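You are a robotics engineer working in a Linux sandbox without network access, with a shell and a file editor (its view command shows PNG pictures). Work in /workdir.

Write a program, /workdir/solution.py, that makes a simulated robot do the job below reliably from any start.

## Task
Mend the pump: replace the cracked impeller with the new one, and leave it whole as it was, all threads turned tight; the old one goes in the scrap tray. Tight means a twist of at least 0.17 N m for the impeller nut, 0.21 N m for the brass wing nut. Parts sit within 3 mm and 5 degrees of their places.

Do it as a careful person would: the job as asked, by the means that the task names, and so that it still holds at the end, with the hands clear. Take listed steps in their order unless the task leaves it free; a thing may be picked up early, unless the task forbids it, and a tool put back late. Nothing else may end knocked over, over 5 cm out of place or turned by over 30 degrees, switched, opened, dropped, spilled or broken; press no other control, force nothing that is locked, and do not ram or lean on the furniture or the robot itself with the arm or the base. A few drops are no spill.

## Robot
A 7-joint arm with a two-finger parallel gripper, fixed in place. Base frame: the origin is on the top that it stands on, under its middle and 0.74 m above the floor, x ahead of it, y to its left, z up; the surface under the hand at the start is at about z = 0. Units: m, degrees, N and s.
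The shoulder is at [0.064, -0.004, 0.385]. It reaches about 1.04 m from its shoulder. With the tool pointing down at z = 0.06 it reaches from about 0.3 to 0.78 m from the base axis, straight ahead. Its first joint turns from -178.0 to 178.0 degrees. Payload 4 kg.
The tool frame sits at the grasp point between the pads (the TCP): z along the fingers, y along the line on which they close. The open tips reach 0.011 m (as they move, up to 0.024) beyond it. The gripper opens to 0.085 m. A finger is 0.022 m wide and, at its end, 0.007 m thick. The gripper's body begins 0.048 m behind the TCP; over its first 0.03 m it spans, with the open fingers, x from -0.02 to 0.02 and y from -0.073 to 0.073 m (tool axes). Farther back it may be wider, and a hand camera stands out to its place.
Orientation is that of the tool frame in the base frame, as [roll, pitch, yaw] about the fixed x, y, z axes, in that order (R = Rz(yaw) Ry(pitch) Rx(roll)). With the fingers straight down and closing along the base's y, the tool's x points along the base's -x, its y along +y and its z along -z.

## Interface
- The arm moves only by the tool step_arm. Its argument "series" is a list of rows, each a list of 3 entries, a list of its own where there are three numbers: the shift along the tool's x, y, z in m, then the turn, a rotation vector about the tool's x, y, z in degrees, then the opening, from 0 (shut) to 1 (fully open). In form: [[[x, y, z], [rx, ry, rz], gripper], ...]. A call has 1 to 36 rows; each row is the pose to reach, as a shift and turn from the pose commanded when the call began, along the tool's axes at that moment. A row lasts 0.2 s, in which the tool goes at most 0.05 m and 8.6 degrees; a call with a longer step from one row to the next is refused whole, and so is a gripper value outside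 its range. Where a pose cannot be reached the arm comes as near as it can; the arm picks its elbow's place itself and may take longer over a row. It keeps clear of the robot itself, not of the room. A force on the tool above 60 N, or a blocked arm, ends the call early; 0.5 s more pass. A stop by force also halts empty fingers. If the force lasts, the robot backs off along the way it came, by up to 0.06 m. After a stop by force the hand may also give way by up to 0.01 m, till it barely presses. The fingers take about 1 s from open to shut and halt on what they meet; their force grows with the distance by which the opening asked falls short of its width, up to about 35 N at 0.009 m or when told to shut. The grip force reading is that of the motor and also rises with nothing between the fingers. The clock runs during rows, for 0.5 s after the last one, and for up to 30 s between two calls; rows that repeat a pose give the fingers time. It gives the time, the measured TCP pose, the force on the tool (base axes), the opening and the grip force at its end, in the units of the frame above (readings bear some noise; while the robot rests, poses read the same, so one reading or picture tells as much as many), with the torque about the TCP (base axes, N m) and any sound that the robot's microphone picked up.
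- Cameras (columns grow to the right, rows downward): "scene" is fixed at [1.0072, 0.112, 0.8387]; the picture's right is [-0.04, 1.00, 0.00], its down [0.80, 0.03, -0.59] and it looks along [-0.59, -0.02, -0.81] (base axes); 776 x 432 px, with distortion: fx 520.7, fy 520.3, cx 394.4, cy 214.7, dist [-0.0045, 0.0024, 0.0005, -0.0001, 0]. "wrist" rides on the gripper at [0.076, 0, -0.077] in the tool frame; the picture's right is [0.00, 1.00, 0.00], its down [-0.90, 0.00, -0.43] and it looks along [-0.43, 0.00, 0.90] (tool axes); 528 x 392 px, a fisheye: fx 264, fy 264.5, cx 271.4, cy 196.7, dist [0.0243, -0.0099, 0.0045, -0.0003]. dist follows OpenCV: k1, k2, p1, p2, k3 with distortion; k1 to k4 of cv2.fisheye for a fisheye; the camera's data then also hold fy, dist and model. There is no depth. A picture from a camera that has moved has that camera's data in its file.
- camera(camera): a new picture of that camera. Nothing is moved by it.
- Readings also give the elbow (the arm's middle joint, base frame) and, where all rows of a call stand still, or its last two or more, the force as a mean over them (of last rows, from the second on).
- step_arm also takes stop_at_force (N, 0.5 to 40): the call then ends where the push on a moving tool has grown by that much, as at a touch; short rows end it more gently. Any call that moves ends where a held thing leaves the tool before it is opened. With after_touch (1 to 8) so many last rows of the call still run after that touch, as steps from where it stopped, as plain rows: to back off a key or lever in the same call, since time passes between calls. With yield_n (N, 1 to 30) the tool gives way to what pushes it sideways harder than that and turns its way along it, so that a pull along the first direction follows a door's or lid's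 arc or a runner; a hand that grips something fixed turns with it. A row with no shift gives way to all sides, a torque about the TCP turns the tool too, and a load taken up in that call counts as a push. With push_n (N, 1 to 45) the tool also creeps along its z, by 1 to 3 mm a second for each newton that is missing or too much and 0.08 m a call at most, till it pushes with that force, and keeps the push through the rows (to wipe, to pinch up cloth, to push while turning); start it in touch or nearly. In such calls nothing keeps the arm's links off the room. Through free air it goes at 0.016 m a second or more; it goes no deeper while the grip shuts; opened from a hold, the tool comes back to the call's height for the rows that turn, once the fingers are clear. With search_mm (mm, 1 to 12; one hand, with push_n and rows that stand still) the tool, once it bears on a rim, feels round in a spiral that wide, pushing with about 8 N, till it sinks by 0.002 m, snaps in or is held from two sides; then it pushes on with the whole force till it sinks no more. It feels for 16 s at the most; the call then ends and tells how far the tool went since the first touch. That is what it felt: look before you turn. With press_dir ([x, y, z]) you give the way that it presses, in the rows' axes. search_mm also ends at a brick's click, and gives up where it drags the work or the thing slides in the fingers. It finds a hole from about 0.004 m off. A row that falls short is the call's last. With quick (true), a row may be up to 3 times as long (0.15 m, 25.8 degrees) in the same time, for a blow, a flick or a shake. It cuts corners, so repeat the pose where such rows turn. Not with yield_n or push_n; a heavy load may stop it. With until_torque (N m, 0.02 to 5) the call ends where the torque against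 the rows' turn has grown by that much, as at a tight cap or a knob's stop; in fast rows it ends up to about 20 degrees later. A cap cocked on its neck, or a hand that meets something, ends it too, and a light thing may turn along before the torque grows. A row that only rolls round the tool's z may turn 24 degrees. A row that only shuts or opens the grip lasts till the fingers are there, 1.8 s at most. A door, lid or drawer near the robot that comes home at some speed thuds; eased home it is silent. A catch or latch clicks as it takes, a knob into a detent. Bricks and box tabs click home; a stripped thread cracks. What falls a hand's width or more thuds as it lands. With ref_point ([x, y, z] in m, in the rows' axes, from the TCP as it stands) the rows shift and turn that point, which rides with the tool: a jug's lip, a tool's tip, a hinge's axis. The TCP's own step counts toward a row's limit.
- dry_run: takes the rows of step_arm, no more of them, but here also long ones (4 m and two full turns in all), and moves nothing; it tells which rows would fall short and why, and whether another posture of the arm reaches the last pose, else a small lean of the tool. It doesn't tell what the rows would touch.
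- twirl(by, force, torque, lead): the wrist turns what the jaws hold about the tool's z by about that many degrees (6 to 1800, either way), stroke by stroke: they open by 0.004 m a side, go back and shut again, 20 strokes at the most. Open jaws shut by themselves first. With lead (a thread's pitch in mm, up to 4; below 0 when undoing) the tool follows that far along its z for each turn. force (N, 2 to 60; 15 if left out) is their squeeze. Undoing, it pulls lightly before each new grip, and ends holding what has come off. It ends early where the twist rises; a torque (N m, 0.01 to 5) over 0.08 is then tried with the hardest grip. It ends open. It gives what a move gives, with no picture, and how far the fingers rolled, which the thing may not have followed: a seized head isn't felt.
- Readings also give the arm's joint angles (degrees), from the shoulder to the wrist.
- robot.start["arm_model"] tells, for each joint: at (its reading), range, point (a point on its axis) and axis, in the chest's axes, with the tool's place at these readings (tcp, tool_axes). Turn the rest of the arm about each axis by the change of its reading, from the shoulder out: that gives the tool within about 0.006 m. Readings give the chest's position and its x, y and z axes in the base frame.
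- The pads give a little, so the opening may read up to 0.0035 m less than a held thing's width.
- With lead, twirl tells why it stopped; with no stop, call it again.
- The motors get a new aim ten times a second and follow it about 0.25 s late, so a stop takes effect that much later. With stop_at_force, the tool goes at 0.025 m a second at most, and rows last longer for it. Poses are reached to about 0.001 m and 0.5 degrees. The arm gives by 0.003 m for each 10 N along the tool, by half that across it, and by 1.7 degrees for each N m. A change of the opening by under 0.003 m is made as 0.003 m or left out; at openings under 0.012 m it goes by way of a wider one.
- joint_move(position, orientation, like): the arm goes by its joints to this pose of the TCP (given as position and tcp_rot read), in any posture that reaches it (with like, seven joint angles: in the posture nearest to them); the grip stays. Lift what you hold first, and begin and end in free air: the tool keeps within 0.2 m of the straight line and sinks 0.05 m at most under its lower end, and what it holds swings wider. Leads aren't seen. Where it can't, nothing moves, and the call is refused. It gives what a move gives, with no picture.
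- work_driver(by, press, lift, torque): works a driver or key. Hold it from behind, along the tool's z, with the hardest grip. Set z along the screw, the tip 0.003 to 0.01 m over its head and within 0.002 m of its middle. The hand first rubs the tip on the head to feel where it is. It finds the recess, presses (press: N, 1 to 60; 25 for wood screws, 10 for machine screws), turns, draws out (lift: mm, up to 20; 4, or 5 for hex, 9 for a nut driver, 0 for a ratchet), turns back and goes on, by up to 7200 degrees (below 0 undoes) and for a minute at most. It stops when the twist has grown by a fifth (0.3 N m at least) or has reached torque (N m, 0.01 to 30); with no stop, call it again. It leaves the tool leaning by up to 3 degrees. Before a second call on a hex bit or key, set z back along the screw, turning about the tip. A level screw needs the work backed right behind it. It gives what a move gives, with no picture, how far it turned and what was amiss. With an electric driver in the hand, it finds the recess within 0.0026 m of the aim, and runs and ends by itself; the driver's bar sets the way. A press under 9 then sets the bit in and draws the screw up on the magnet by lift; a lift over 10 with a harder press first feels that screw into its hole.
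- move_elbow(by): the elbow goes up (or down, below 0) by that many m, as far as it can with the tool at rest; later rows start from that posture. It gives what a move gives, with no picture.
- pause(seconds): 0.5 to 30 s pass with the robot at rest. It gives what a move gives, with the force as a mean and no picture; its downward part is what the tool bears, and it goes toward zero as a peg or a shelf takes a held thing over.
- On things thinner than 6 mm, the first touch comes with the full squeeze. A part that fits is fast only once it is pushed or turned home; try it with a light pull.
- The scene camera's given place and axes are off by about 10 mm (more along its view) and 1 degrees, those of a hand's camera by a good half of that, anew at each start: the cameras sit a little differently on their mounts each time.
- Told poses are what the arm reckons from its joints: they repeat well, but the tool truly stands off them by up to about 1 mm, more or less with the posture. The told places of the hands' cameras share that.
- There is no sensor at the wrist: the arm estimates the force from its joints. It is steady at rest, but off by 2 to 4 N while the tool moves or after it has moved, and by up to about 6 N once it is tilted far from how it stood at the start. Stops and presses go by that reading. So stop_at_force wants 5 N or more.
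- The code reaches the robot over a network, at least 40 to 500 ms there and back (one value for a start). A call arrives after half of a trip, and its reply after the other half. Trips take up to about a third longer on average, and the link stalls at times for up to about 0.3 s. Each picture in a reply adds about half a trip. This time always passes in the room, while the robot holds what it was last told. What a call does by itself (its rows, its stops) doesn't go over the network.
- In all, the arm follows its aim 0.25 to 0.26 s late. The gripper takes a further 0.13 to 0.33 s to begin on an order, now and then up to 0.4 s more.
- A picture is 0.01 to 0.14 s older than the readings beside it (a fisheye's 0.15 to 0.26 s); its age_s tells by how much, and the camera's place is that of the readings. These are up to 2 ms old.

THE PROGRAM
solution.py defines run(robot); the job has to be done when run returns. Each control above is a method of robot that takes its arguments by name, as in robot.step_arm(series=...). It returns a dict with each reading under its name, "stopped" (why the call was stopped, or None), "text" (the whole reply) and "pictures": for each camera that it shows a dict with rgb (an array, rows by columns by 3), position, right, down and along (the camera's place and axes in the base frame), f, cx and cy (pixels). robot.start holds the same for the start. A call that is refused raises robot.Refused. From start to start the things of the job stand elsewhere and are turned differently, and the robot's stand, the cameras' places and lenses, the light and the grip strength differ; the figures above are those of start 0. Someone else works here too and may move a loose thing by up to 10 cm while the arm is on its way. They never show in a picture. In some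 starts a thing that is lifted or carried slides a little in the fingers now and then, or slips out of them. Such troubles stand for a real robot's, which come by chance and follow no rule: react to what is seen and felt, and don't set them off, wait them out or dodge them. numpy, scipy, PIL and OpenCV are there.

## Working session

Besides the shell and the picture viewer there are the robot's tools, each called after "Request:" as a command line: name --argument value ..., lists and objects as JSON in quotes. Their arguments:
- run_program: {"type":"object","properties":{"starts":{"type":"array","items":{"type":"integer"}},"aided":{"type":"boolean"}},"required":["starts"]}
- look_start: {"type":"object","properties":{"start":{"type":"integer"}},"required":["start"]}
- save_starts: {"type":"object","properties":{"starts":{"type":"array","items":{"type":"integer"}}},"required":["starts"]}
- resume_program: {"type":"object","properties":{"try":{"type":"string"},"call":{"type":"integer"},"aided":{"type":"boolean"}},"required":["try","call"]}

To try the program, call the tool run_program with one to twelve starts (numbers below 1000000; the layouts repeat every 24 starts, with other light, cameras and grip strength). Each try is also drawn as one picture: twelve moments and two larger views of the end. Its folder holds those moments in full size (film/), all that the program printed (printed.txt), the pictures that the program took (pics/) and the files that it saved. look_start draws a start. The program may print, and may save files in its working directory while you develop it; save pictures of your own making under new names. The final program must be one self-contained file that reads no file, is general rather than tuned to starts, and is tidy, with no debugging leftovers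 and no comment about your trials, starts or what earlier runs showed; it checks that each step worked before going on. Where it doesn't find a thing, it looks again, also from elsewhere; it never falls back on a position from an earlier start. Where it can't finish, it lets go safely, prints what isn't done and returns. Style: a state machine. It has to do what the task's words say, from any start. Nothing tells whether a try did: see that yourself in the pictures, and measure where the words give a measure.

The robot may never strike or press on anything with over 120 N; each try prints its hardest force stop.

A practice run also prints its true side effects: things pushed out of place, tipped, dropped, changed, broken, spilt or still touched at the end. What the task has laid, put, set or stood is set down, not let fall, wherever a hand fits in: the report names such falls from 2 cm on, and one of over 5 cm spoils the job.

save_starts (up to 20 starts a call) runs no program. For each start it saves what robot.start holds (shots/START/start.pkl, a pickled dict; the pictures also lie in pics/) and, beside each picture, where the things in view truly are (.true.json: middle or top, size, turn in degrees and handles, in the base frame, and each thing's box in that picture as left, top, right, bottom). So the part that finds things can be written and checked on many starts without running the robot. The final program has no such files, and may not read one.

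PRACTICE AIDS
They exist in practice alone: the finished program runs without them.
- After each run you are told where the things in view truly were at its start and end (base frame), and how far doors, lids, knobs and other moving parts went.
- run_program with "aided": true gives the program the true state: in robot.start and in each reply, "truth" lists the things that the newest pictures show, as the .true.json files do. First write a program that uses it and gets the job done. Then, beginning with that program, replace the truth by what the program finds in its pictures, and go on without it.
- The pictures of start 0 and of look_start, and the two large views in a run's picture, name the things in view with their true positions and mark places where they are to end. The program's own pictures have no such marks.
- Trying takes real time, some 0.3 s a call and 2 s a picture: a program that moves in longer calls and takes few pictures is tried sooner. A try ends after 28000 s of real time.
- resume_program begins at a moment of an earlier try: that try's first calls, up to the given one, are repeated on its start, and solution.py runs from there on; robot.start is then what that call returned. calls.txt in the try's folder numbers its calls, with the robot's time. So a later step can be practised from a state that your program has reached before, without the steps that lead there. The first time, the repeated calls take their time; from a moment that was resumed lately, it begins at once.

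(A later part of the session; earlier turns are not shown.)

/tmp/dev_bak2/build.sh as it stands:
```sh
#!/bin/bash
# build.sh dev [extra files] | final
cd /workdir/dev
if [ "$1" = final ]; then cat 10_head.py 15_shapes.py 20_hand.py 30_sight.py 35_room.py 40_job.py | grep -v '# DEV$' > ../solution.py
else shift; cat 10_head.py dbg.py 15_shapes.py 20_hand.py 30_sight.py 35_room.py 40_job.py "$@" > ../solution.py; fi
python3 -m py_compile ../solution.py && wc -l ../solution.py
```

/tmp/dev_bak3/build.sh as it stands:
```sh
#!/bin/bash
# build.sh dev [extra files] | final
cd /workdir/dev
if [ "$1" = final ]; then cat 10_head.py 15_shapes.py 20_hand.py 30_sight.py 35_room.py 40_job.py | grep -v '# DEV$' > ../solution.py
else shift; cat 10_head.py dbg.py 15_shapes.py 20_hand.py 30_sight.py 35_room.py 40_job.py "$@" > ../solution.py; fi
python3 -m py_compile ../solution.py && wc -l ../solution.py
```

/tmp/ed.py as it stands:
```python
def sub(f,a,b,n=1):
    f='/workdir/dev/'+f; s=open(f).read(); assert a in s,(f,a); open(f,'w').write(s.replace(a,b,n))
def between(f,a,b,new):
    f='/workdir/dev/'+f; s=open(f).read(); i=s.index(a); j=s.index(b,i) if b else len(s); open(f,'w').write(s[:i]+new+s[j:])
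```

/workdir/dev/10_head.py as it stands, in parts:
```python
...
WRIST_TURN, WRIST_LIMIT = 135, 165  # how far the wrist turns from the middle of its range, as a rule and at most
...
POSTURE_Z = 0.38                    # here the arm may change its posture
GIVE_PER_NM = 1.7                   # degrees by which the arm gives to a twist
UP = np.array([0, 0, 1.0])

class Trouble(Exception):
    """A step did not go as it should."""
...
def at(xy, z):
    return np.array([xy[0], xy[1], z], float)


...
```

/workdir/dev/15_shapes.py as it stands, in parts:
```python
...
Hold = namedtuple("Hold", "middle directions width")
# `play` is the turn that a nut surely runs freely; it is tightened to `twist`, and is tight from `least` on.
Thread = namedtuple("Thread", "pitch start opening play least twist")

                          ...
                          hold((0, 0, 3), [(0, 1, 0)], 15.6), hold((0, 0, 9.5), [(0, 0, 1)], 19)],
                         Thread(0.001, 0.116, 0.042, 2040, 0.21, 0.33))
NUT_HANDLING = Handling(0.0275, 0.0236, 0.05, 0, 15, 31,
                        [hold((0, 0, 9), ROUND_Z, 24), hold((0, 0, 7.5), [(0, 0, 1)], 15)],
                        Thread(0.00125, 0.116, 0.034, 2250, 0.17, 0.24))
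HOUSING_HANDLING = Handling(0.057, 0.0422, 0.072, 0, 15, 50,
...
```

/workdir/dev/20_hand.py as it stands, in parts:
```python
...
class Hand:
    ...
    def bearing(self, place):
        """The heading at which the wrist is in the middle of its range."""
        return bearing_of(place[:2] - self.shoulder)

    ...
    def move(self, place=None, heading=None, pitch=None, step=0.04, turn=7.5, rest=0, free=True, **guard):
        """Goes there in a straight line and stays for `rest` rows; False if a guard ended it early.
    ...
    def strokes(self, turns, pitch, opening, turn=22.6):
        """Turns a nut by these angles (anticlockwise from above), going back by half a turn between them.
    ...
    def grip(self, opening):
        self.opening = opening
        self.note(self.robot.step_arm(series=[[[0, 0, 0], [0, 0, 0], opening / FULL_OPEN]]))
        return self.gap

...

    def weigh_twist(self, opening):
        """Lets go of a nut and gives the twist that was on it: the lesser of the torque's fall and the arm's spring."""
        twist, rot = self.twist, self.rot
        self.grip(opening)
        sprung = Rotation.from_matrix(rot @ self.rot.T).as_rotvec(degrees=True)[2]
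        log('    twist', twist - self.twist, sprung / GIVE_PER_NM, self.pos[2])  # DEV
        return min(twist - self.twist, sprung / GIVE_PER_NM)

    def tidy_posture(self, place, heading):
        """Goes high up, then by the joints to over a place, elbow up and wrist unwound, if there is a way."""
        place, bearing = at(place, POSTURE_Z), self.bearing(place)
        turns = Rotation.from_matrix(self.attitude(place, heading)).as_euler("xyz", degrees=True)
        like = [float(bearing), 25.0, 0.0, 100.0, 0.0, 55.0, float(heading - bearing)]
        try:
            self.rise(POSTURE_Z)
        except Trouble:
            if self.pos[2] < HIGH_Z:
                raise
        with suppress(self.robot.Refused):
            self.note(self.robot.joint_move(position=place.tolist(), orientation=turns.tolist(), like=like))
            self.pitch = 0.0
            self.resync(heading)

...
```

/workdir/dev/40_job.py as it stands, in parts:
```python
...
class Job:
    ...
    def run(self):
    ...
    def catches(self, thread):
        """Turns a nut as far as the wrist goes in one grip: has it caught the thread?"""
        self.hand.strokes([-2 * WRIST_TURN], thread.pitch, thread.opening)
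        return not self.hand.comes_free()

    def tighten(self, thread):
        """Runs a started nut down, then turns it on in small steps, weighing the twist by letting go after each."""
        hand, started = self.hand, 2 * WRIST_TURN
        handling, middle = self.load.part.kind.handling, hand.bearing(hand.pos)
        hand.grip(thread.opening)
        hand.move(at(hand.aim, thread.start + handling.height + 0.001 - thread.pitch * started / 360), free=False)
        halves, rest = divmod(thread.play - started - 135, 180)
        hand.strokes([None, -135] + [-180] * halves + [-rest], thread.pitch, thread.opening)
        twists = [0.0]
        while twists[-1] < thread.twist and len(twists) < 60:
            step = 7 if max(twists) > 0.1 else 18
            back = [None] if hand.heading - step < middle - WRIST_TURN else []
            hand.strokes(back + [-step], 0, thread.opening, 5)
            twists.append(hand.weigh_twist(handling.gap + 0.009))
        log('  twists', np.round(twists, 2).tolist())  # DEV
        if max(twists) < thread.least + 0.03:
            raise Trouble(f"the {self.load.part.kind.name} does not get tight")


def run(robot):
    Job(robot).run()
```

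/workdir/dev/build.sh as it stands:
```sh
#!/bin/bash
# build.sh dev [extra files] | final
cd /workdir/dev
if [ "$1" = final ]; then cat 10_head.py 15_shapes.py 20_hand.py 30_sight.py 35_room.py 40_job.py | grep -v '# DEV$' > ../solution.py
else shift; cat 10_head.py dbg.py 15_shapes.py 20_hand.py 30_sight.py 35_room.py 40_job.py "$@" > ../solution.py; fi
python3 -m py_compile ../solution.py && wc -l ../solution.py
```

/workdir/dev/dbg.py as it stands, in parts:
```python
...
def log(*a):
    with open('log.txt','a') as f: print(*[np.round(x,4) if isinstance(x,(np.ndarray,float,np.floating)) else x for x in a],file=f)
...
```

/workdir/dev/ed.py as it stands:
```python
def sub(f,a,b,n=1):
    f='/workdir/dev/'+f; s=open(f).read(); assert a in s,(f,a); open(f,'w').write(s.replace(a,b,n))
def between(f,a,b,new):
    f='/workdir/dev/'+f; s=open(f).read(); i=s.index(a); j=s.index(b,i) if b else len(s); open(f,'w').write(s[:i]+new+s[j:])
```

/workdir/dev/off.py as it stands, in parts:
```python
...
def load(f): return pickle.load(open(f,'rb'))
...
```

```bash
cd /workdir && cat > dev/t_imp.py <<'E'
import glob,re,pickle,numpy as np,os
for d in sorted(glob.glob('/workdir/runs/02[4-9]_*')+glob.glob('/workdir/runs/03[05]_*')):
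    L=open(d+'/log.txt').read().split('\n')
    seq=[]
    for f in sorted(glob.glob(d+'/*_v.pkl'))[20:]:
        T={t['name']:t for t in pickle.load(open(f,'rb')).get('truth',[])}
        i,m,n=T.get('impeller'),T.get('pump motor'),T.get('impeller nut')
        if i and m and abs(i['centre'][2]-.0965)<.002:
            e=round((i['yaw']-m['yaw']+30)%60-30); tag='%d%s'%(e,'n' if n and n['centre'][2]>.11 else '')
            if not seq or seq[-1]!=tag: seq.append(tag)
    part=None;sw=[]
    for l in L:
        if l.startswith('=='): part=l
        if l.startswith('  rests') and 'build new imp' in part: sw.append(l.split()[-1])
    if seq: print(d[-12:].replace('start',''),' '.join(seq),'' if sw==['0'] else sw,end=' | ')
E
OMP_NUM_THREADS=1 python3 dev/t_imp.py
```

```text
s/024_1 0 0n  | s/024_5 0 -2n  | s/024_8 0 -1n  | 025_120 0 0n 0 0n  | 025_122 0 -1n 0n  | 025_123 0 -1n 0n  | 025_124 0 -1n -1 -1n  | 025_126 0 -1n 0n  | 025_127 0 0n  | 025_129 0 -1n 0n  | 025_130 0 0n  | 025_131 0 0n -1n 0n  | 025_133 0 -1n  | 025_134 1 -5n -6n  | 026_135 0 -1n  | 026_136 0 -1n  | 026_137 0 -1n  | 026_138 0 -1n  | 026_139 -1 -1n -1 -1n  | 026_141 0 -1n  | 026_142 0 -1n  | 026_143 -15 0 -1n 0n -1n  | 026_145 0 -1n  | 026_149 1 0n  | 027_150 0 0n 0 0n 0 0n 0 0n 0 0n  | 027_151 0 -1n  | 027_152 0 -1n -1 -1n -1 -1n -1 -1n -1 -1n -1 -1n 0n  | 027_153 0 -1n  | 027_157 -1  | 027_159 0 0n 0 0n 0 0n 0 0n  | 028_150 0 -1n -1 -1n 0 0n 0 -1n 0n  | 028_151 1 0n  | 028_152 0 0n 0 0n 0 0n  | 028_153 0 -1n  | 028_154 0  | 028_155 1 0n  | 028_157 0 -1n  | 028_159 1 0n 0 0n 0 0n 0 0n 0 0n  | 028_160 0 -1n  | 028_161 0 -1n  | 029_153 0 0n  | 029_154 0 -1n  | 029_156 1 0n 0 0n 0 0n 0 0n  | 029_162 0 0n 0 0n 0 0n 0 0n 0 0n 0 0n 0 -1n  | 029_165 0 0n  | 029_166 1 0n 1n  | 029_169 0  | 030_156 0 -1n -1 -1n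 -1 -1n  | 030_158 0 -1n 0n  | 030_163 -1 -1n  | 030_164 0 -1n -1 -1n  | 030_167 -30 -1 -1n  | 030_168 0 -1n  | 030_169 1 1n 1 1n 1 1n 1 1n  | 030_170 -25 0 0n 0 0n 0 0n 0 0n 0 0n 0 0n  | 030_172 -1 -1n  | 030_173 1 0  | 030_176 0 -1n -1 -1n -1 -1n  | 035_180 -1 -1n 0n 0 1n 1 1n  | 035_181 -1 -1n 0n 0 0n  | 035_182 -2 -2n -1n 0n  | 035_183 1 0n 1n 1 1n  | 035_184 -1 -1n 0n  | 035_185 0 -1n 1n 1 0n 1n  | 035_202 0 -1n 1n  | 035_203 0 0n 1n  | 
```

```bash
cd /workdir && d=runs/025_start134; awk '/== build new impeller/{p=1} p' $d/log.txt | awk '/== build housing/{exit} 1' | cut -c1-170; t=$(grep "== build impeller nut" $d/log.txt | tail -1 | awk '{print $NF}'); awk -v t=$t '$1>t+22 && $1<t+190' $d/trace.txt | tr -d '[],' | awk '{print $1,$2,$3,$4,$7,$10,$13,$14}'; python3 - <<'E'
import glob,pickle
for f in sorted(glob.glob('/workdir/runs/025_start134/*_v.pkl'))[36:]:
    r=pickle.load(open(f,'rb')); T={t['name']:t for t in r.get('truth',[])}
    print(r['time'],[(T[k]['centre'],T[k]['yaw'],T[k].get('tilt')) for k in ('impeller','impeller nut','pump motor') if k in T])
E
```

```text
== build new impeller 653.2
  look new impeller [0.4412 0.4336] 0.795 0.0
  found#41 new impeller [0.4401 0.4325 0.0125] tilt 0 q0.79  ERR [ 0.  1. -1.] yaw 2 truetilt 0
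  grasp new impeller [0.4402 0.4326 0.0399] -48.6742
TROUBLE build the fingers missed the new impeller 670.5
== recover new impeller 670.5
  look new impeller [0.4401 0.4325] 0.6748 0.0
  found#45 new impeller [0.3824 0.368  0.0125] tilt 0 q0.83  ERR [ 0.  1. -0.] yaw 1 truetilt 0
  look new impeller [0.3824 0.368 ] 0.818 0.0
  found#47 new impeller [0.3826 0.3679 0.0125] tilt 0 q0.82  ERR [ 1.  1. -0.] yaw 0 truetilt 0
  pump 0.7304 [0.1596 0.3746] 0.2517
== build new impeller 705.9
  look new impeller [0.3826 0.3679] 0.8119 0.0
  found#51 new impeller [0.3825 0.3679 0.0125] tilt 0 q0.81  ERR [ 0.  1. -0.] yaw 1 truetilt 0
  grasp new impeller [0.3829 0.3675 0.0398] -47.5191
  rests 0.0003 0 0
== next_step impeller nut 745.9
  pump 0.6149 [-0.1053  0.3256] 0.2443
== build impeller nut 754.9
  look impeller nut [0.4528 0.5405] 0.919 0.0
  found#55 impeller nut [0.4525 0.5403 0.0075] tilt 0 q0.92  ERR [ 1.  0. -1.] yaw 5 truetilt 0
  grasp impeller nut [0.4524 0.5399 0.025 ] 5.9996
  rests 0.0006 0 0
    twist 0.08 -0.0 0.1303
    twist 0.42 -0.0588 0.1326
    twist 0.08 -0.0 0.1324
    twist 0.16 0.0588 0.1327
    twist 0.25 0.059 0.1325
    twist 0.13 0.0588 0.1324
    twist 0.23 0.0588 0.1325
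    twist 0.09 0.0 0.1322
    twist 0.4 0.3528 0.1344
  twists [0.0, -0.0, -0.06, -0.0, 0.06, 0.06, 0.06, 0.06, 0.0, 0.35]
== next_step housing 929.2
  pump 0.5979 [0.1581 0.0918] -0.5278
778.4 0.4525 0.54 0.1678 59.9 -3.1 0.07 0.0238
783.2 0.3221 0.4903 0.1673 -163.5 -1.8 0.14 0.0238
784.1 0.3222 0.4903 0.1672 -163.0 -2.7 0.06 0.0238
785.1 0.3218 0.49 0.1573 -163.0 -3.0 0.11 0.0238
786.2 0.3225 0.4904 0.1572 -163.0 -3.1 0.08 0.0238
788.5 0.3228 0.4906 0.1421 -163.0 0.0 0.19 0.0238
789.9 0.3228 0.4906 0.1421 -163.1 0.0 0.17 0.0238
794.7 0.3225 0.4905 0.1402 -73.3 -2.9 0.17 0.0231
796.4 0.3225 0.4905 0.1402 -73.2 -1.4 0.17 0.0231
797.2 0.3225 0.4905 0.1402 -73.2 -0.1 0.17 0.0231
798.5 0.3226 0.4905 0.1402 -73.2 0.2 0.12 0.0343
799.3 0.3226 0.4905 0.1413 -73.2 -0.3 0.11 0.0343
812.4 0.322 0.4904 0.1392 -28.2 0.5 0.2 0.0231
826.0 0.3225 0.4901 0.1385 -5.8 -2.1 0.11 0.0231
840.2 0.3224 0.4901 0.1372 38.9 -2.7 0.16 0.0231
853.8 0.3224 0.4903 0.1365 84.3 -1.8 0.18 0.0231
867.3 0.3224 0.4905 0.1355 129.2 -0.6 0.08 0.0231
880.1 0.3229 0.4905 0.1343 151.8 -2.0 0.15 0.034
882.3 0.3224 0.4905 0.1326 107.0 0.4 0.26 0.0231
885.1 0.3223 0.4904 0.1326 85.1 -4.3 0.2 0.0231
887.5 0.3224 0.4903 0.1303 85.1 -0.8 0.12 0.0327
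890.2 0.3221 0.4902 0.1326 63.5 -7.1 0.48 0.0238
892.7 0.3222 0.4904 0.1326 63.6 -2.3 0.06 0.0333
895.4 0.3212 0.4895 0.1323 40.9 -5.9 0.13 0.0238
897.5 0.3212 0.4896 0.1324 40.9 0.5 0.05 0.0333
900.1 0.3207 0.4899 0.1325 19.2 -5.5 0.28 0.0231
901.8 0.321 0.49 0.1327 19.1 -0.7 0.12 0.0327
904.3 0.3218 0.4905 0.1323 -2.6 -7.2 0.33 0.0241
906.0 0.322 0.4906 0.1325 -2.7 -2.7 0.08 0.0323
908.6 0.3225 0.4904 0.1323 -24.7 -6.4 0.19 0.0231
910.3 0.3226 0.4905 0.1324 -24.8 -0.8 0.06 0.0327
913.0 0.3225 0.4903 0.1324 -46.9 -6.5 0.24 0.0231
914.7 0.3225 0.4904 0.1325 -47.0 -0.6 0.01 0.0333
917.3 0.3227 0.4899 0.132 -69.0 -5.1 0.39 0.0241
919.2 0.3227 0.4901 0.1322 -69.0 -0.3 0.3 0.0323
925.0 0.3225 0.4905 0.1344 89.5 -0.7 0.62 0.0238
926.2 0.3225 0.4904 0.1344 88.9 -1.5 0.22 0.0323
927.7 0.3225 0.4905 0.1344 88.9 -1.5 0.23 0.0505
929.2 0.3223 0.4901 0.2092 88.9 -2.4 0.04 0.0505
931.8 0.3225 0.4903 0.2087 141.7 -1.0 0.21 0.0851
934.6 0.3224 0.4904 0.3699 141.7 -1.3 0.14 0.0851
941.7 0.3217 0.4903 0.3698 -18.2 -1.6 0.13 0.0851
942.6 0.3232 0.4902 0.37 -18.2 -0.7 0.14 0.0851
944.4 0.3225 0.4906 0.2096 -18.2 -0.8 0.06 0.0851Traceback (most recent call last):
  File "<stdin>", line 4, in <module>
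KeyError: 'time'
```

```bash
cd /workdir && python3 - <<'E'
exec(open('/workdir/dev/ed.py').read())
sub('10_head.py','''GIVE_PER_NM = 1.7                   # degrees by which the arm gives to a twist
''','')
sub('15_shapes.py','''# `play` is the turn that a nut surely runs freely; it is tightened to `twist`, and is tight from `least` on.
Thread = namedtuple("Thread", "pitch start opening play least twist")''','''# A nut's foot is at the height `start` when it catches. It is run down by the turn `play` and then tightened to
# `twist` (N m), which leaves a margin over what counts as tight.
Thread = namedtuple("Thread", "pitch start opening play twist")''')
sub('15_shapes.py','2040, 0.21, 0.33)','2040, 0.28)')
sub('15_shapes.py','2250, 0.17, 0.24)','2250, 0.2)')
between('20_hand.py','    def weigh_twist','    def tidy_posture','''    def weigh_twist(self, opening):
        """Lets go of a nut and gives the twist that was on it, by the fall of the torque."""
        twist = self.twist
        self.grip(opening)
        return twist - self.twist

''')
between('40_job.py','    def tighten(self','\n\ndef run(robot)','''    def tighten(self, thread):
        """Runs a started nut down, then turns it on in small steps till three readings of its twist say tight."""
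        hand, kind, started = self.hand, self.load.part.kind, 2 * WRIST_TURN
        handling, middle = kind.handling, hand.bearing(hand.pos)
        hand.grip(thread.opening)
        hand.move(at(hand.aim, thread.start + handling.height + 0.001 - thread.pitch * started / 360), free=False)
        halves, rest = divmod(thread.play - started - 135, 180)
        hand.strokes([None, -135] + [-180] * halves + [-rest], thread.pitch, thread.opening)
        twists = [0.0]
        while sum(twist >= thread.twist for twist in twists) < 3:
            if len(twists) > 60:
                raise Trouble(f"the {kind.name} does not get tight")
            step = 7 if max(twists[-3:]) > 0.1 else 18
            back = [None] if hand.heading - step < middle - WRIST_TURN else []
            hand.strokes(back + [-step], 0, thread.opening, 5)
            twists.append(hand.weigh_twist(handling.gap + 0.009))
        log('  twists', np.round(twists, 2).tolist())  # DEV
''')
E
grep -n "least\|GIVE_PER" dev/[1-4]*_*.py
dev/build.sh final
```

```text
dev/20_hand.py:188:        """Up to this height at least, across with the fingers pointing down, and down to it."""
dev/35_room.py:48:    """How far these points lie outside all the convex solids, at the least."""
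dev/35_room.py:94:        """The least gap round the hand in each of these poses, and as it comes straight down to them.
dev/35_room.py:104:    def plain_lift(self, part, solids, suits=lambda heading: True, least=0.004):
dev/35_room.py:114:        best = np.argmax((room > least) + np.minimum(room, 0.025) - 5e-5 * np.abs(np.array(headings) - middle))
dev/35_room.py:115:        return Lift(place, headings[best], 0, handling.opening, handling.gap, 0) if room[best] > least else None
dev/35_room.py:256:            return score[k] - (self.plain_lift(laid, solids, least=0.01) is None)
1625 ../solution.py
```

Request:
run_program --starts '[204,205,206,207,208,209,210,211,212,213,214,215]' --aided false

```text
start 204: the program ran to its end; ended at 1185 s after 378 calls; force stops 0; side effects: none; picture: runs/038_start204/film.png
truly, at the start (base frame, m): impeller middle [0.395, 0.276, 0.013], turned -121.0 degrees; pump housing middle [0.339, 0.49, 0.104], turned 90.0 degrees; impeller nut middle [0.322, 0.49, 0.116], turned 90.0 degrees; brass wing nut middle [0.322, 0.428, 0.12], turned 90.0 degrees; brass wing nut middle [0.322, 0.552, 0.12], turned 90.0 degrees; scrap tray inside top [0.317, 0.74, 0.004], turned 86.0 degrees; pump motor middle [0.314, 0.49, 0.061], turned 90.0 degrees; drain pump leaflet middle [0.032, 0.511, 0.133], turned 78.0 degrees
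truly, at the end (base frame, m): pump housing middle [0.34, 0.49, 0.104], turned 89.0 degrees; impeller nut middle [0.322, 0.49, 0.116], turned -113.0 degrees; brass wing nut middle [0.321, 0.428, 0.12], turned -29.0 degrees; brass wing nut middle [0.323, 0.552, 0.12], turned -20.0 degrees; cracked impeller middle [0.317, 0.743, 0.017], turned 101.0 degrees; scrap tray inside top [0.317, 0.74, 0.004], turned 86.0 degrees; pump motor middle [0.314, 0.49, 0.061], turned 89.0 degrees; drain pump leaflet middle [0.032, 0.511, 0.133], turned 78.0 degrees; scrap tray middle [0.317, 0.74, 0.016], turned 86.0 degrees
The pump is mended and tight; the cracked impeller is in the scrap tray.

start 205: the program ran to its end; ended at 1224 s after 388 calls; force stops 0; side effects: none; picture: runs/038_start205/film.png
truly, at the start (base frame, m): impeller middle [0.533, -0.053, 0.013], turned 16.0 degrees; pump housing middle [0.551, 0.142, 0.104], turned 45.0 degrees; impeller nut middle [0.539, 0.154, 0.116], turned 45.0 degrees; brass wing nut middle [0.495, 0.11, 0.12], turned 45.0 degrees; brass wing nut middle [0.583, 0.198, 0.12], turned 45.0 degrees; scrap tray inside top [0.712, 0.334, 0.004], turned 41.0 degrees; drain pump leaflet middle [0.287, 0.323, 0.133], turned 56.0 degrees; pump motor middle [0.533, 0.16, 0.061], turned 45.0 degrees; scrap tray middle [0.712, 0.334, 0.016], turned 41.0 degrees
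truly, at the end (base frame, m): pump housing middle [0.551, 0.142, 0.104], turned 45.0 degrees; impeller nut middle [0.538, 0.154, 0.116], turned -77.0 degrees; brass wing nut middle [0.495, 0.11, 0.12], turned -75.0 degrees; brass wing nut middle [0.582, 0.198, 0.12], turned -67.0 degrees; cracked impeller middle [0.714, 0.334, 0.017], turned 57.0 degrees; scrap tray inside top [0.712, 0.334, 0.004], turned 41.0 degrees; pump motor middle [0.533, 0.16, 0.061], turned 45.0 degrees; drain pump leaflet middle [0.287, 0.323, 0.133], turned 56.0 degrees; scrap tray middle [0.712, 0.334, 0.016], turned 41.0 degrees
The pump is mended and tight; the cracked impeller is in the scrap tray.

start 206: the program ran to its end; ended at 1300 s after 405 calls; force stops 0; side effects: none; picture: runs/038_start206/film.png
truly, at the start (base frame, m): impeller middle [0.44, 0.432, 0.013], turned -152.0 degrees; pump housing middle [0.339, 0.49, 0.104], turned 90.0 degrees; impeller nut middle [0.322, 0.49, 0.116], turned 90.0 degrees; brass wing nut middle [0.322, 0.428, 0.12], turned 90.0 degrees; brass wing nut middle [0.322, 0.552, 0.12], turned 90.0 degrees; scrap tray inside top [0.317, 0.74, 0.004], turned 86.0 degrees; pump motor middle [0.314, 0.49, 0.061], turned 90.0 degrees
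truly, at the end (base frame, m): pump housing middle [0.339, 0.49, 0.104], turned 90.0 degrees; impeller nut middle [0.322, 0.49, 0.116], turned -144.0 degrees; brass wing nut middle [0.322, 0.428, 0.12], turned -30.0 degrees; brass wing nut middle [0.322, 0.552, 0.12], turned -25.0 degrees; cracked impeller middle [0.319, 0.745, 0.017], turned 101.0 degrees; scrap tray inside top [0.317, 0.74, 0.004], turned 86.0 degrees; pump motor middle [0.314, 0.49, 0.061], turned 90.0 degrees; scrap tray middle [0.317, 0.74, 0.016], turned 86.0 degrees; drain pump leaflet middle [0.002, 0.617, 0.133], turned 101.0 degrees
Trouble in scrap: the move ended early: stopped in row 8: the held thing left the tool
The pump is mended and tight; the cracked impeller is in the scrap tray.

start 207: the program ran to its end; ended at 1205 s after 379 calls; force stops 0; side effects: none; picture: runs/038_start207/film.png
truly, at the start (base frame, m): impeller middle [0.375, 0.239, 0.013], turned 48.0 degrees; pump housing middle [0.339, 0.49, 0.104], turned 90.0 degrees; impeller nut middle [0.322, 0.49, 0.116], turned 90.0 degrees; brass wing nut middle [0.322, 0.428, 0.12], turned 90.0 degrees; brass wing nut middle [0.322, 0.552, 0.12], turned 90.0 degrees; scrap tray inside top [0.317, 0.74, 0.004], turned 86.0 degrees; drain pump leaflet middle [-0.002, 0.457, 0.133], turned 73.0 degrees; pump motor middle [0.314, 0.49, 0.061], turned 90.0 degrees
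truly, at the end (base frame, m): pump housing middle [0.34, 0.49, 0.104], turned 90.0 degrees; impeller nut middle [0.322, 0.49, 0.116], turned -115.0 degrees; brass wing nut middle [0.322, 0.428, 0.12], turned -30.0 degrees; brass wing nut middle [0.322, 0.552, 0.12], turned -22.0 degrees; cracked impeller middle [0.319, 0.743, 0.017], turned 101.0 degrees; scrap tray inside top [0.317, 0.74, 0.004], turned 86.0 degrees; pump motor middle [0.314, 0.49, 0.061], turned 90.0 degrees; drain pump leaflet middle [-0.002, 0.457, 0.133], turned 73.0 degrees; scrap tray middle [0.317, 0.74, 0.016], turned 86.0 degrees
The pump is mended and tight; the cracked impeller is in the scrap tray.

start 208: the program ran to its end; ended at 1231 s after 383 calls; force stops 0; side effects: none; picture: runs/038_start208/film.png
truly, at the start (base frame, m): impeller middle [0.312, 0.223, 0.013], turned 92.0 degrees; pump housing middle [0.49, 0.111, 0.104], turned 0.0 degrees; impeller nut middle [0.49, 0.128, 0.116], turned 0.0 degrees; brass wing nut middle [0.428, 0.128, 0.12], turned 0.0 degrees; brass wing nut middle [0.552, 0.128, 0.12], turned 0.0 degrees; scrap tray inside top [0.74, 0.133, 0.004], turned -4.0 degrees; drain pump leaflet middle [0.571, 0.405, 0.133], turned -3.0 degrees; pump motor middle [0.49, 0.136, 0.061], turned 0.0 degrees
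truly, at the end (base frame, m): pump housing middle [0.491, 0.112, 0.104], turned 0.0 degrees; impeller nut middle [0.49, 0.128, 0.116], turned 175.0 degrees; brass wing nut middle [0.428, 0.128, 0.12], turned -68.0 degrees; brass wing nut middle [0.552, 0.128, 0.12], turned -73.0 degrees; cracked impeller middle [0.741, 0.133, 0.017], turned -19.0 degrees; scrap tray inside top [0.74, 0.133, 0.004], turned -4.0 degrees; pump motor middle [0.49, 0.136, 0.061], turned 0.0 degrees; drain pump leaflet middle [0.571, 0.405, 0.133], turned -3.0 degrees; scrap tray middle [0.74, 0.133, 0.016], turned -4.0 degrees
The pump is mended and tight; the cracked impeller is in the scrap tray.

start 209: the program ran to its end; ended at 1181 s after 363 calls; force stops 0; side effects: none; picture: runs/038_start209/film.png
truly, at the start (base frame, m): impeller middle [0.754, 0.035, 0.013], turned -89.0 degrees; pump housing middle [0.551, 0.142, 0.104], turned 45.0 degrees; impeller nut middle [0.539, 0.154, 0.116], turned 45.0 degrees; brass wing nut middle [0.495, 0.11, 0.12], turned 45.0 degrees; brass wing nut middle [0.583, 0.198, 0.12], turned 45.0 degrees; scrap tray inside top [0.712, 0.334, 0.004], turned 41.0 degrees; pump motor middle [0.533, 0.16, 0.061], turned 45.0 degrees; drain pump leaflet middle [0.31, 0.328, 0.133], turned 65.0 degrees
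truly, at the end (base frame, m): impeller middle [0.54, 0.154, 0.096], turned -74.0 degrees; pump housing middle [0.552, 0.142, 0.104], turned 45.0 degrees; impeller nut middle [0.54, 0.154, 0.116], turned -166.0 degrees; brass wing nut middle [0.496, 0.11, 0.12], turned -80.0 degrees; brass wing nut middle [0.583, 0.198, 0.12], turned -61.0 degrees; cracked impeller middle [0.714, 0.334, 0.017], turned 57.0 degrees; scrap tray inside top [0.712, 0.334, 0.004], turned 41.0 degrees; pump motor middle [0.534, 0.16, 0.061], turned 45.0 degrees; drain pump leaflet middle [0.31, 0.328, 0.133], turned 65.0 degrees; scrap tray middle [0.712, 0.334, 0.016], turned 41.0 degrees
The pump is mended and tight; the cracked impeller is in the scrap tray.

start 210: the program ran to its end; ended at 1384 s after 441 calls; force stops 0; side effects: none; picture: runs/038_start210/film.png
truly, at the start (base frame, m): impeller middle [0.393, 0.028, 0.013], turned 122.0 degrees; pump housing middle [0.551, 0.142, 0.104], turned 45.0 degrees; impeller nut middle [0.539, 0.154, 0.116], turned 45.0 degrees; brass wing nut middle [0.495, 0.11, 0.12], turned 45.0 degrees; brass wing nut middle [0.583, 0.198, 0.12], turned 45.0 degrees; scrap tray inside top [0.712, 0.334, 0.004], turned 41.0 degrees; pump motor middle [0.533, 0.16, 0.061], turned 45.0 degrees
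truly, at the end (base frame, m): pump housing middle [0.551, 0.143, 0.104], turned 44.0 degrees; impeller nut middle [0.538, 0.155, 0.116], turned -155.0 degrees; brass wing nut middle [0.494, 0.111, 0.12], turned -72.0 degrees; brass wing nut middle [0.583, 0.198, 0.12], turned -63.0 degrees; cracked impeller middle [0.714, 0.337, 0.017], turned 57.0 degrees; scrap tray inside top [0.712, 0.334, 0.004], turned 41.0 degrees; pump motor middle [0.533, 0.16, 0.061], turned 44.0 degrees; drain pump leaflet middle [0.292, 0.357, 0.133], turned 56.0 degrees; scrap tray middle [0.712, 0.334, 0.016], turned 41.0 degrees
Trouble in build: the move ended early: stopped in row 6: the held thing left the tool
The pump is mended and tight; the cracked impeller is in the scrap tray.

start 211: the program ran to its end; ended at 1310 s after 385 calls; force stops 0; side effects: none; picture: runs/038_start211/film.png
truly, at the start (base frame, m): impeller middle [0.413, -0.061, 0.013], turned -143.0 degrees; pump housing middle [0.551, 0.142, 0.104], turned 45.0 degrees; impeller nut middle [0.539, 0.154, 0.116], turned 45.0 degrees; brass wing nut middle [0.495, 0.11, 0.12], turned 45.0 degrees; brass wing nut middle [0.583, 0.198, 0.12], turned 45.0 degrees; scrap tray inside top [0.712, 0.334, 0.004], turned 41.0 degrees; pump motor middle [0.533, 0.16, 0.061], turned 45.0 degrees
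truly, at the end (base frame, m): pump housing middle [0.551, 0.142, 0.104], turned 44.0 degrees; impeller nut middle [0.539, 0.154, 0.116], turned -162.0 degrees; brass wing nut middle [0.494, 0.111, 0.12], turned -84.0 degrees; brass wing nut middle [0.583, 0.197, 0.12], turned -71.0 degrees; cracked impeller middle [0.713, 0.335, 0.017], turned 57.0 degrees; scrap tray inside top [0.712, 0.334, 0.004], turned 41.0 degrees; pump motor middle [0.533, 0.16, 0.061], turned 44.0 degrees; scrap tray middle [0.712, 0.334, 0.016], turned 41.0 degrees; drain pump leaflet middle [0.358, 0.469, 0.133], turned 56.0 degrees
The pump is mended and tight; the cracked impeller is in the scrap tray.

start 212: the program ran to its end; ended at 1212 s after 380 calls; force stops 0; side effects: none; picture: runs/038_start212/film.png
truly, at the start (base frame, m): impeller middle [0.093, 0.363, 0.013], turned -89.0 degrees; pump housing middle [0.268, 0.425, 0.104], turned 45.0 degrees; impeller nut middle [0.256, 0.437, 0.116], turned 45.0 degrees; brass wing nut middle [0.212, 0.393, 0.12], turned 45.0 degrees; brass wing nut middle [0.3, 0.481, 0.12], turned 45.0 degrees; scrap tray inside top [0.429, 0.617, 0.004], turned 41.0 degrees; pump motor middle [0.25, 0.443, 0.061], turned 45.0 degrees; scrap tray middle [0.429, 0.617, 0.016], turned 41.0 degrees; drain pump leaflet middle [-0.035, 0.561, 0.133], turned 52.0 degrees
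truly, at the end (base frame, m): pump housing middle [0.268, 0.426, 0.104], turned 45.0 degrees; impeller nut middle [0.256, 0.437, 0.116], turned -172.0 degrees; brass wing nut middle [0.212, 0.394, 0.12], turned -16.0 degrees; brass wing nut middle [0.3, 0.481, 0.12], turned -27.0 degrees; cracked impeller middle [0.429, 0.619, 0.017], turned 29.0 degrees; scrap tray inside top [0.429, 0.617, 0.004], turned 41.0 degrees; pump motor middle [0.25, 0.443, 0.061], turned 45.0 degrees; drain pump leaflet middle [-0.035, 0.561, 0.133], turned 52.0 degrees; scrap tray middle [0.429, 0.617, 0.016], turned 41.0 degrees
The pump is mended and tight; the cracked impeller is in the scrap tray.

start 213: the program ran to its end; ended at 1381 s after 455 calls; force stops 0; side effects: none; picture: runs/038_start213/film.png
truly, at the start (base frame, m): impeller middle [0.355, 0.134, 0.013], turned 30.0 degrees; pump housing middle [0.48, 0.213, 0.104], turned 45.0 degrees; impeller nut middle [0.468, 0.225, 0.116], turned 45.0 degrees; brass wing nut middle [0.424, 0.181, 0.12], turned 45.0 degrees; brass wing nut middle [0.512, 0.269, 0.12], turned 45.0 degrees; scrap tray inside top [0.641, 0.405, 0.004], turned 41.0 degrees; drain pump leaflet middle [0.291, 0.526, 0.133], turned 33.0 degrees; pump motor middle [0.462, 0.231, 0.061], turned 45.0 degrees; scrap tray middle [0.641, 0.405, 0.016], turned 41.0 degrees
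truly, at the end (base frame, m): impeller middle [0.469, 0.225, 0.096], turned 164.0 degrees; pump housing middle [0.481, 0.213, 0.104], turned 45.0 degrees; impeller nut middle [0.468, 0.225, 0.116], turned -147.0 degrees; brass wing nut middle [0.425, 0.181, 0.12], turned -62.0 degrees; brass wing nut middle [0.512, 0.268, 0.12], turned -58.0 degrees; cracked impeller middle [0.643, 0.405, 0.017], turned 65.0 degrees; scrap tray inside top [0.641, 0.405, 0.004], turned 41.0 degrees; pump motor middle [0.463, 0.23, 0.061], turned 45.0 degrees; scrap tray middle [0.641, 0.405, 0.016], turned 41.0 degrees; drain pump leaflet middle [0.291, 0.526, 0.133], turned 33.0 degrees
Trouble in strip: the move ended early: stopped in row 6: the held thing left the tool
Trouble in build: the fingers missed the new impeller
Trouble in build: the move ended early: stopped in row 8: the held thing left the tool
The pump is mended and tight; the cracked impeller is in the scrap tray.

start 214: the program ran to its end; ended at 1328 s after 399 calls; force stops 0; side effects: none; picture: runs/038_start214/film.png
truly, at the start (base frame, m): impeller middle [0.31, 0.087, 0.013], turned -79.0 degrees; pump housing middle [0.48, 0.213, 0.104], turned 45.0 degrees; impeller nut middle [0.468, 0.225, 0.116], turned 45.0 degrees; brass wing nut middle [0.424, 0.181, 0.12], turned 45.0 degrees; brass wing nut middle [0.512, 0.269, 0.12], turned 45.0 degrees; scrap tray inside top [0.641, 0.405, 0.004], turned 41.0 degrees; drain pump leaflet middle [0.234, 0.371, 0.133], turned 61.0 degrees; pump motor middle [0.462, 0.231, 0.061], turned 45.0 degrees
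truly, at the end (base frame, m): pump housing middle [0.48, 0.213, 0.104], turned 45.0 degrees; impeller nut middle [0.469, 0.225, 0.116], turned -157.0 degrees; brass wing nut middle [0.425, 0.181, 0.12], turned -67.0 degrees; brass wing nut middle [0.512, 0.269, 0.12], turned -51.0 degrees; cracked impeller middle [0.642, 0.406, 0.017], turned 65.0 degrees; scrap tray inside top [0.641, 0.405, 0.004], turned 41.0 degrees; pump motor middle [0.463, 0.231, 0.061], turned 45.0 degrees; drain pump leaflet middle [0.234, 0.371, 0.133], turned 61.0 degrees; scrap tray middle [0.641, 0.405, 0.016], turned 41.0 degrees
Trouble in build: the move ended early: stopped in row 7: the held thing left the tool
The pump is mended and tight; the cracked impeller is in the scrap tray.

start 215: the program ran to its end; ended at 1228 s after 392 calls; force stops 0; side effects: none; picture: runs/038_start215/film.png
truly, at the start (base frame, m): impeller middle [0.292, 0.323, 0.013], turned 9.0 degrees; pump housing middle [0.289, 0.49, 0.104], turned 90.0 degrees; impeller nut middle [0.272, 0.49, 0.116], turned 90.0 degrees; brass wing nut middle [0.272, 0.428, 0.12], turned 90.0 degrees; brass wing nut middle [0.272, 0.552, 0.12], turned 90.0 degrees; scrap tray inside top [0.267, 0.74, 0.004], turned 86.0 degrees; pump motor middle [0.264, 0.49, 0.061], turned 90.0 degrees
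truly, at the end (base frame, m): pump housing middle [0.289, 0.49, 0.104], turned 90.0 degrees; impeller nut middle [0.272, 0.49, 0.116], turned -110.0 degrees; brass wing nut middle [0.271, 0.428, 0.12], turned -27.0 degrees; brass wing nut middle [0.272, 0.552, 0.12], turned -26.0 degrees; cracked impeller middle [0.267, 0.742, 0.017], turned 105.0 degrees; scrap tray inside top [0.267, 0.74, 0.004], turned 86.0 degrees; pump motor middle [0.264, 0.49, 0.061], turned 89.0 degrees; scrap tray middle [0.267, 0.74, 0.016], turned 86.0 degrees; drain pump leaflet middle [-0.048, 0.575, 0.133], turned 88.0 degrees
The pump is mended and tight; the cracked impeller is in the scrap tray.
```

```bash
cd /workdir && cp solution.py /tmp/final_038.py && ls runs/038_start206/film && python3 - <<'E'
import cv2,numpy as np
ims=[cv2.resize(cv2.imread(f'/workdir/runs/038_start{n}/film.png')[600:1000,690:1230],None,fx=.72,fy=.72,interpolation=cv2.INTER_AREA) for n in range(204,216)]
cv2.imwrite('/workdir/v/ends.png',np.vstack([np.hstack(ims[i:i+4]) for i in (0,4,8)]))
E
```

```text
00_0s.png
01_35s.png
02_95s.png
03_152s.png
04_219s.png
05_278s.png
06_407s.png
07_523s.png
08_723s.png
09_904s.png
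10_1184s.png
11_1300s.png
```

View /workdir/v/ends.png

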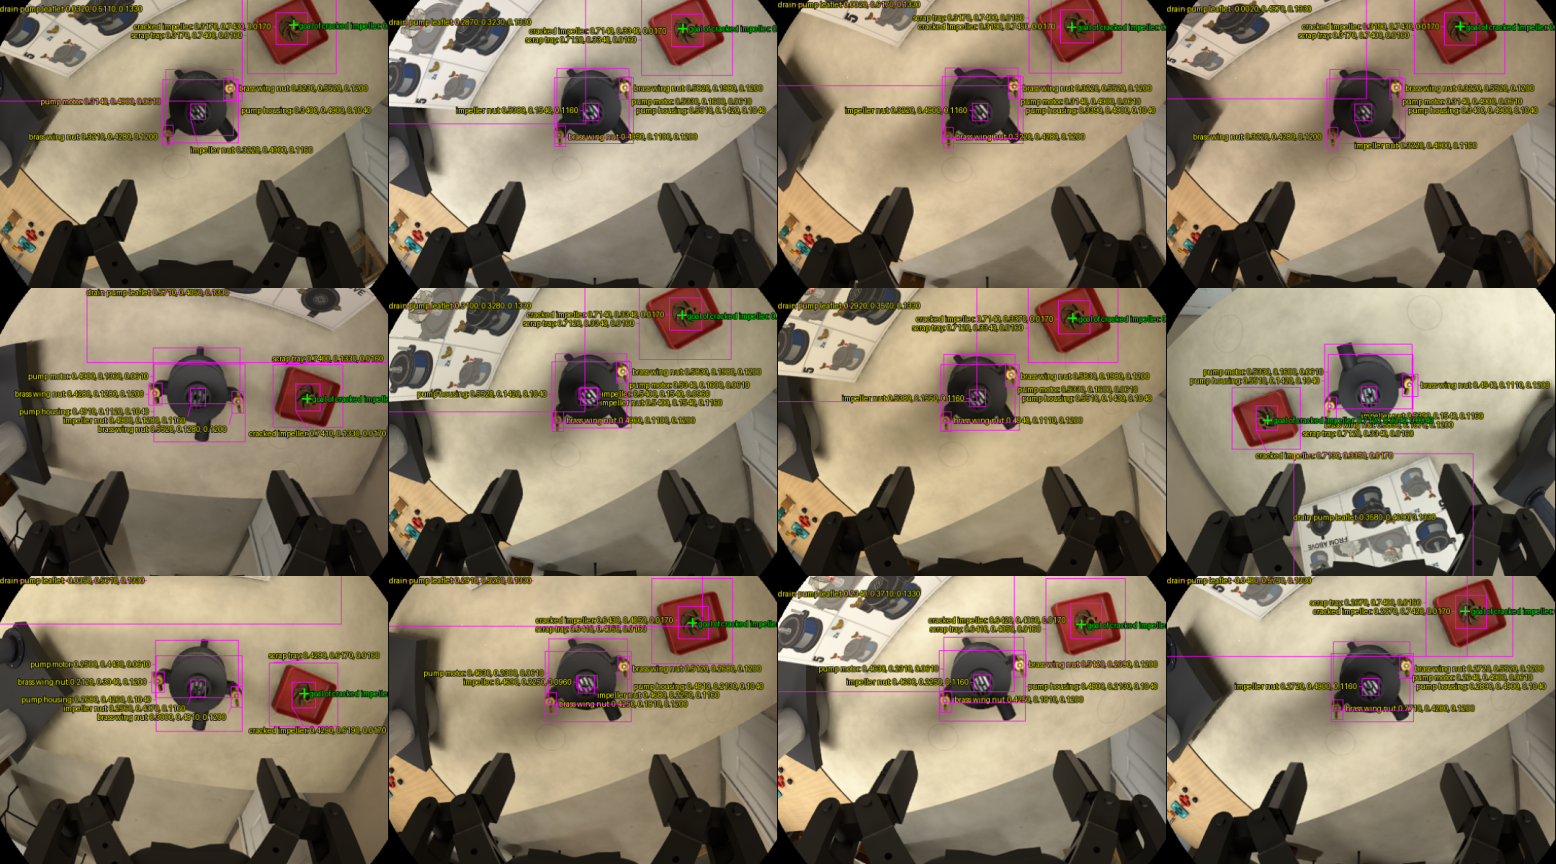

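```bash
cd /workdir && cp /tmp/final_038.py dev/final_038.txt && dev/build.sh dev stage.py
```

```text
1699 ../solution.py
```

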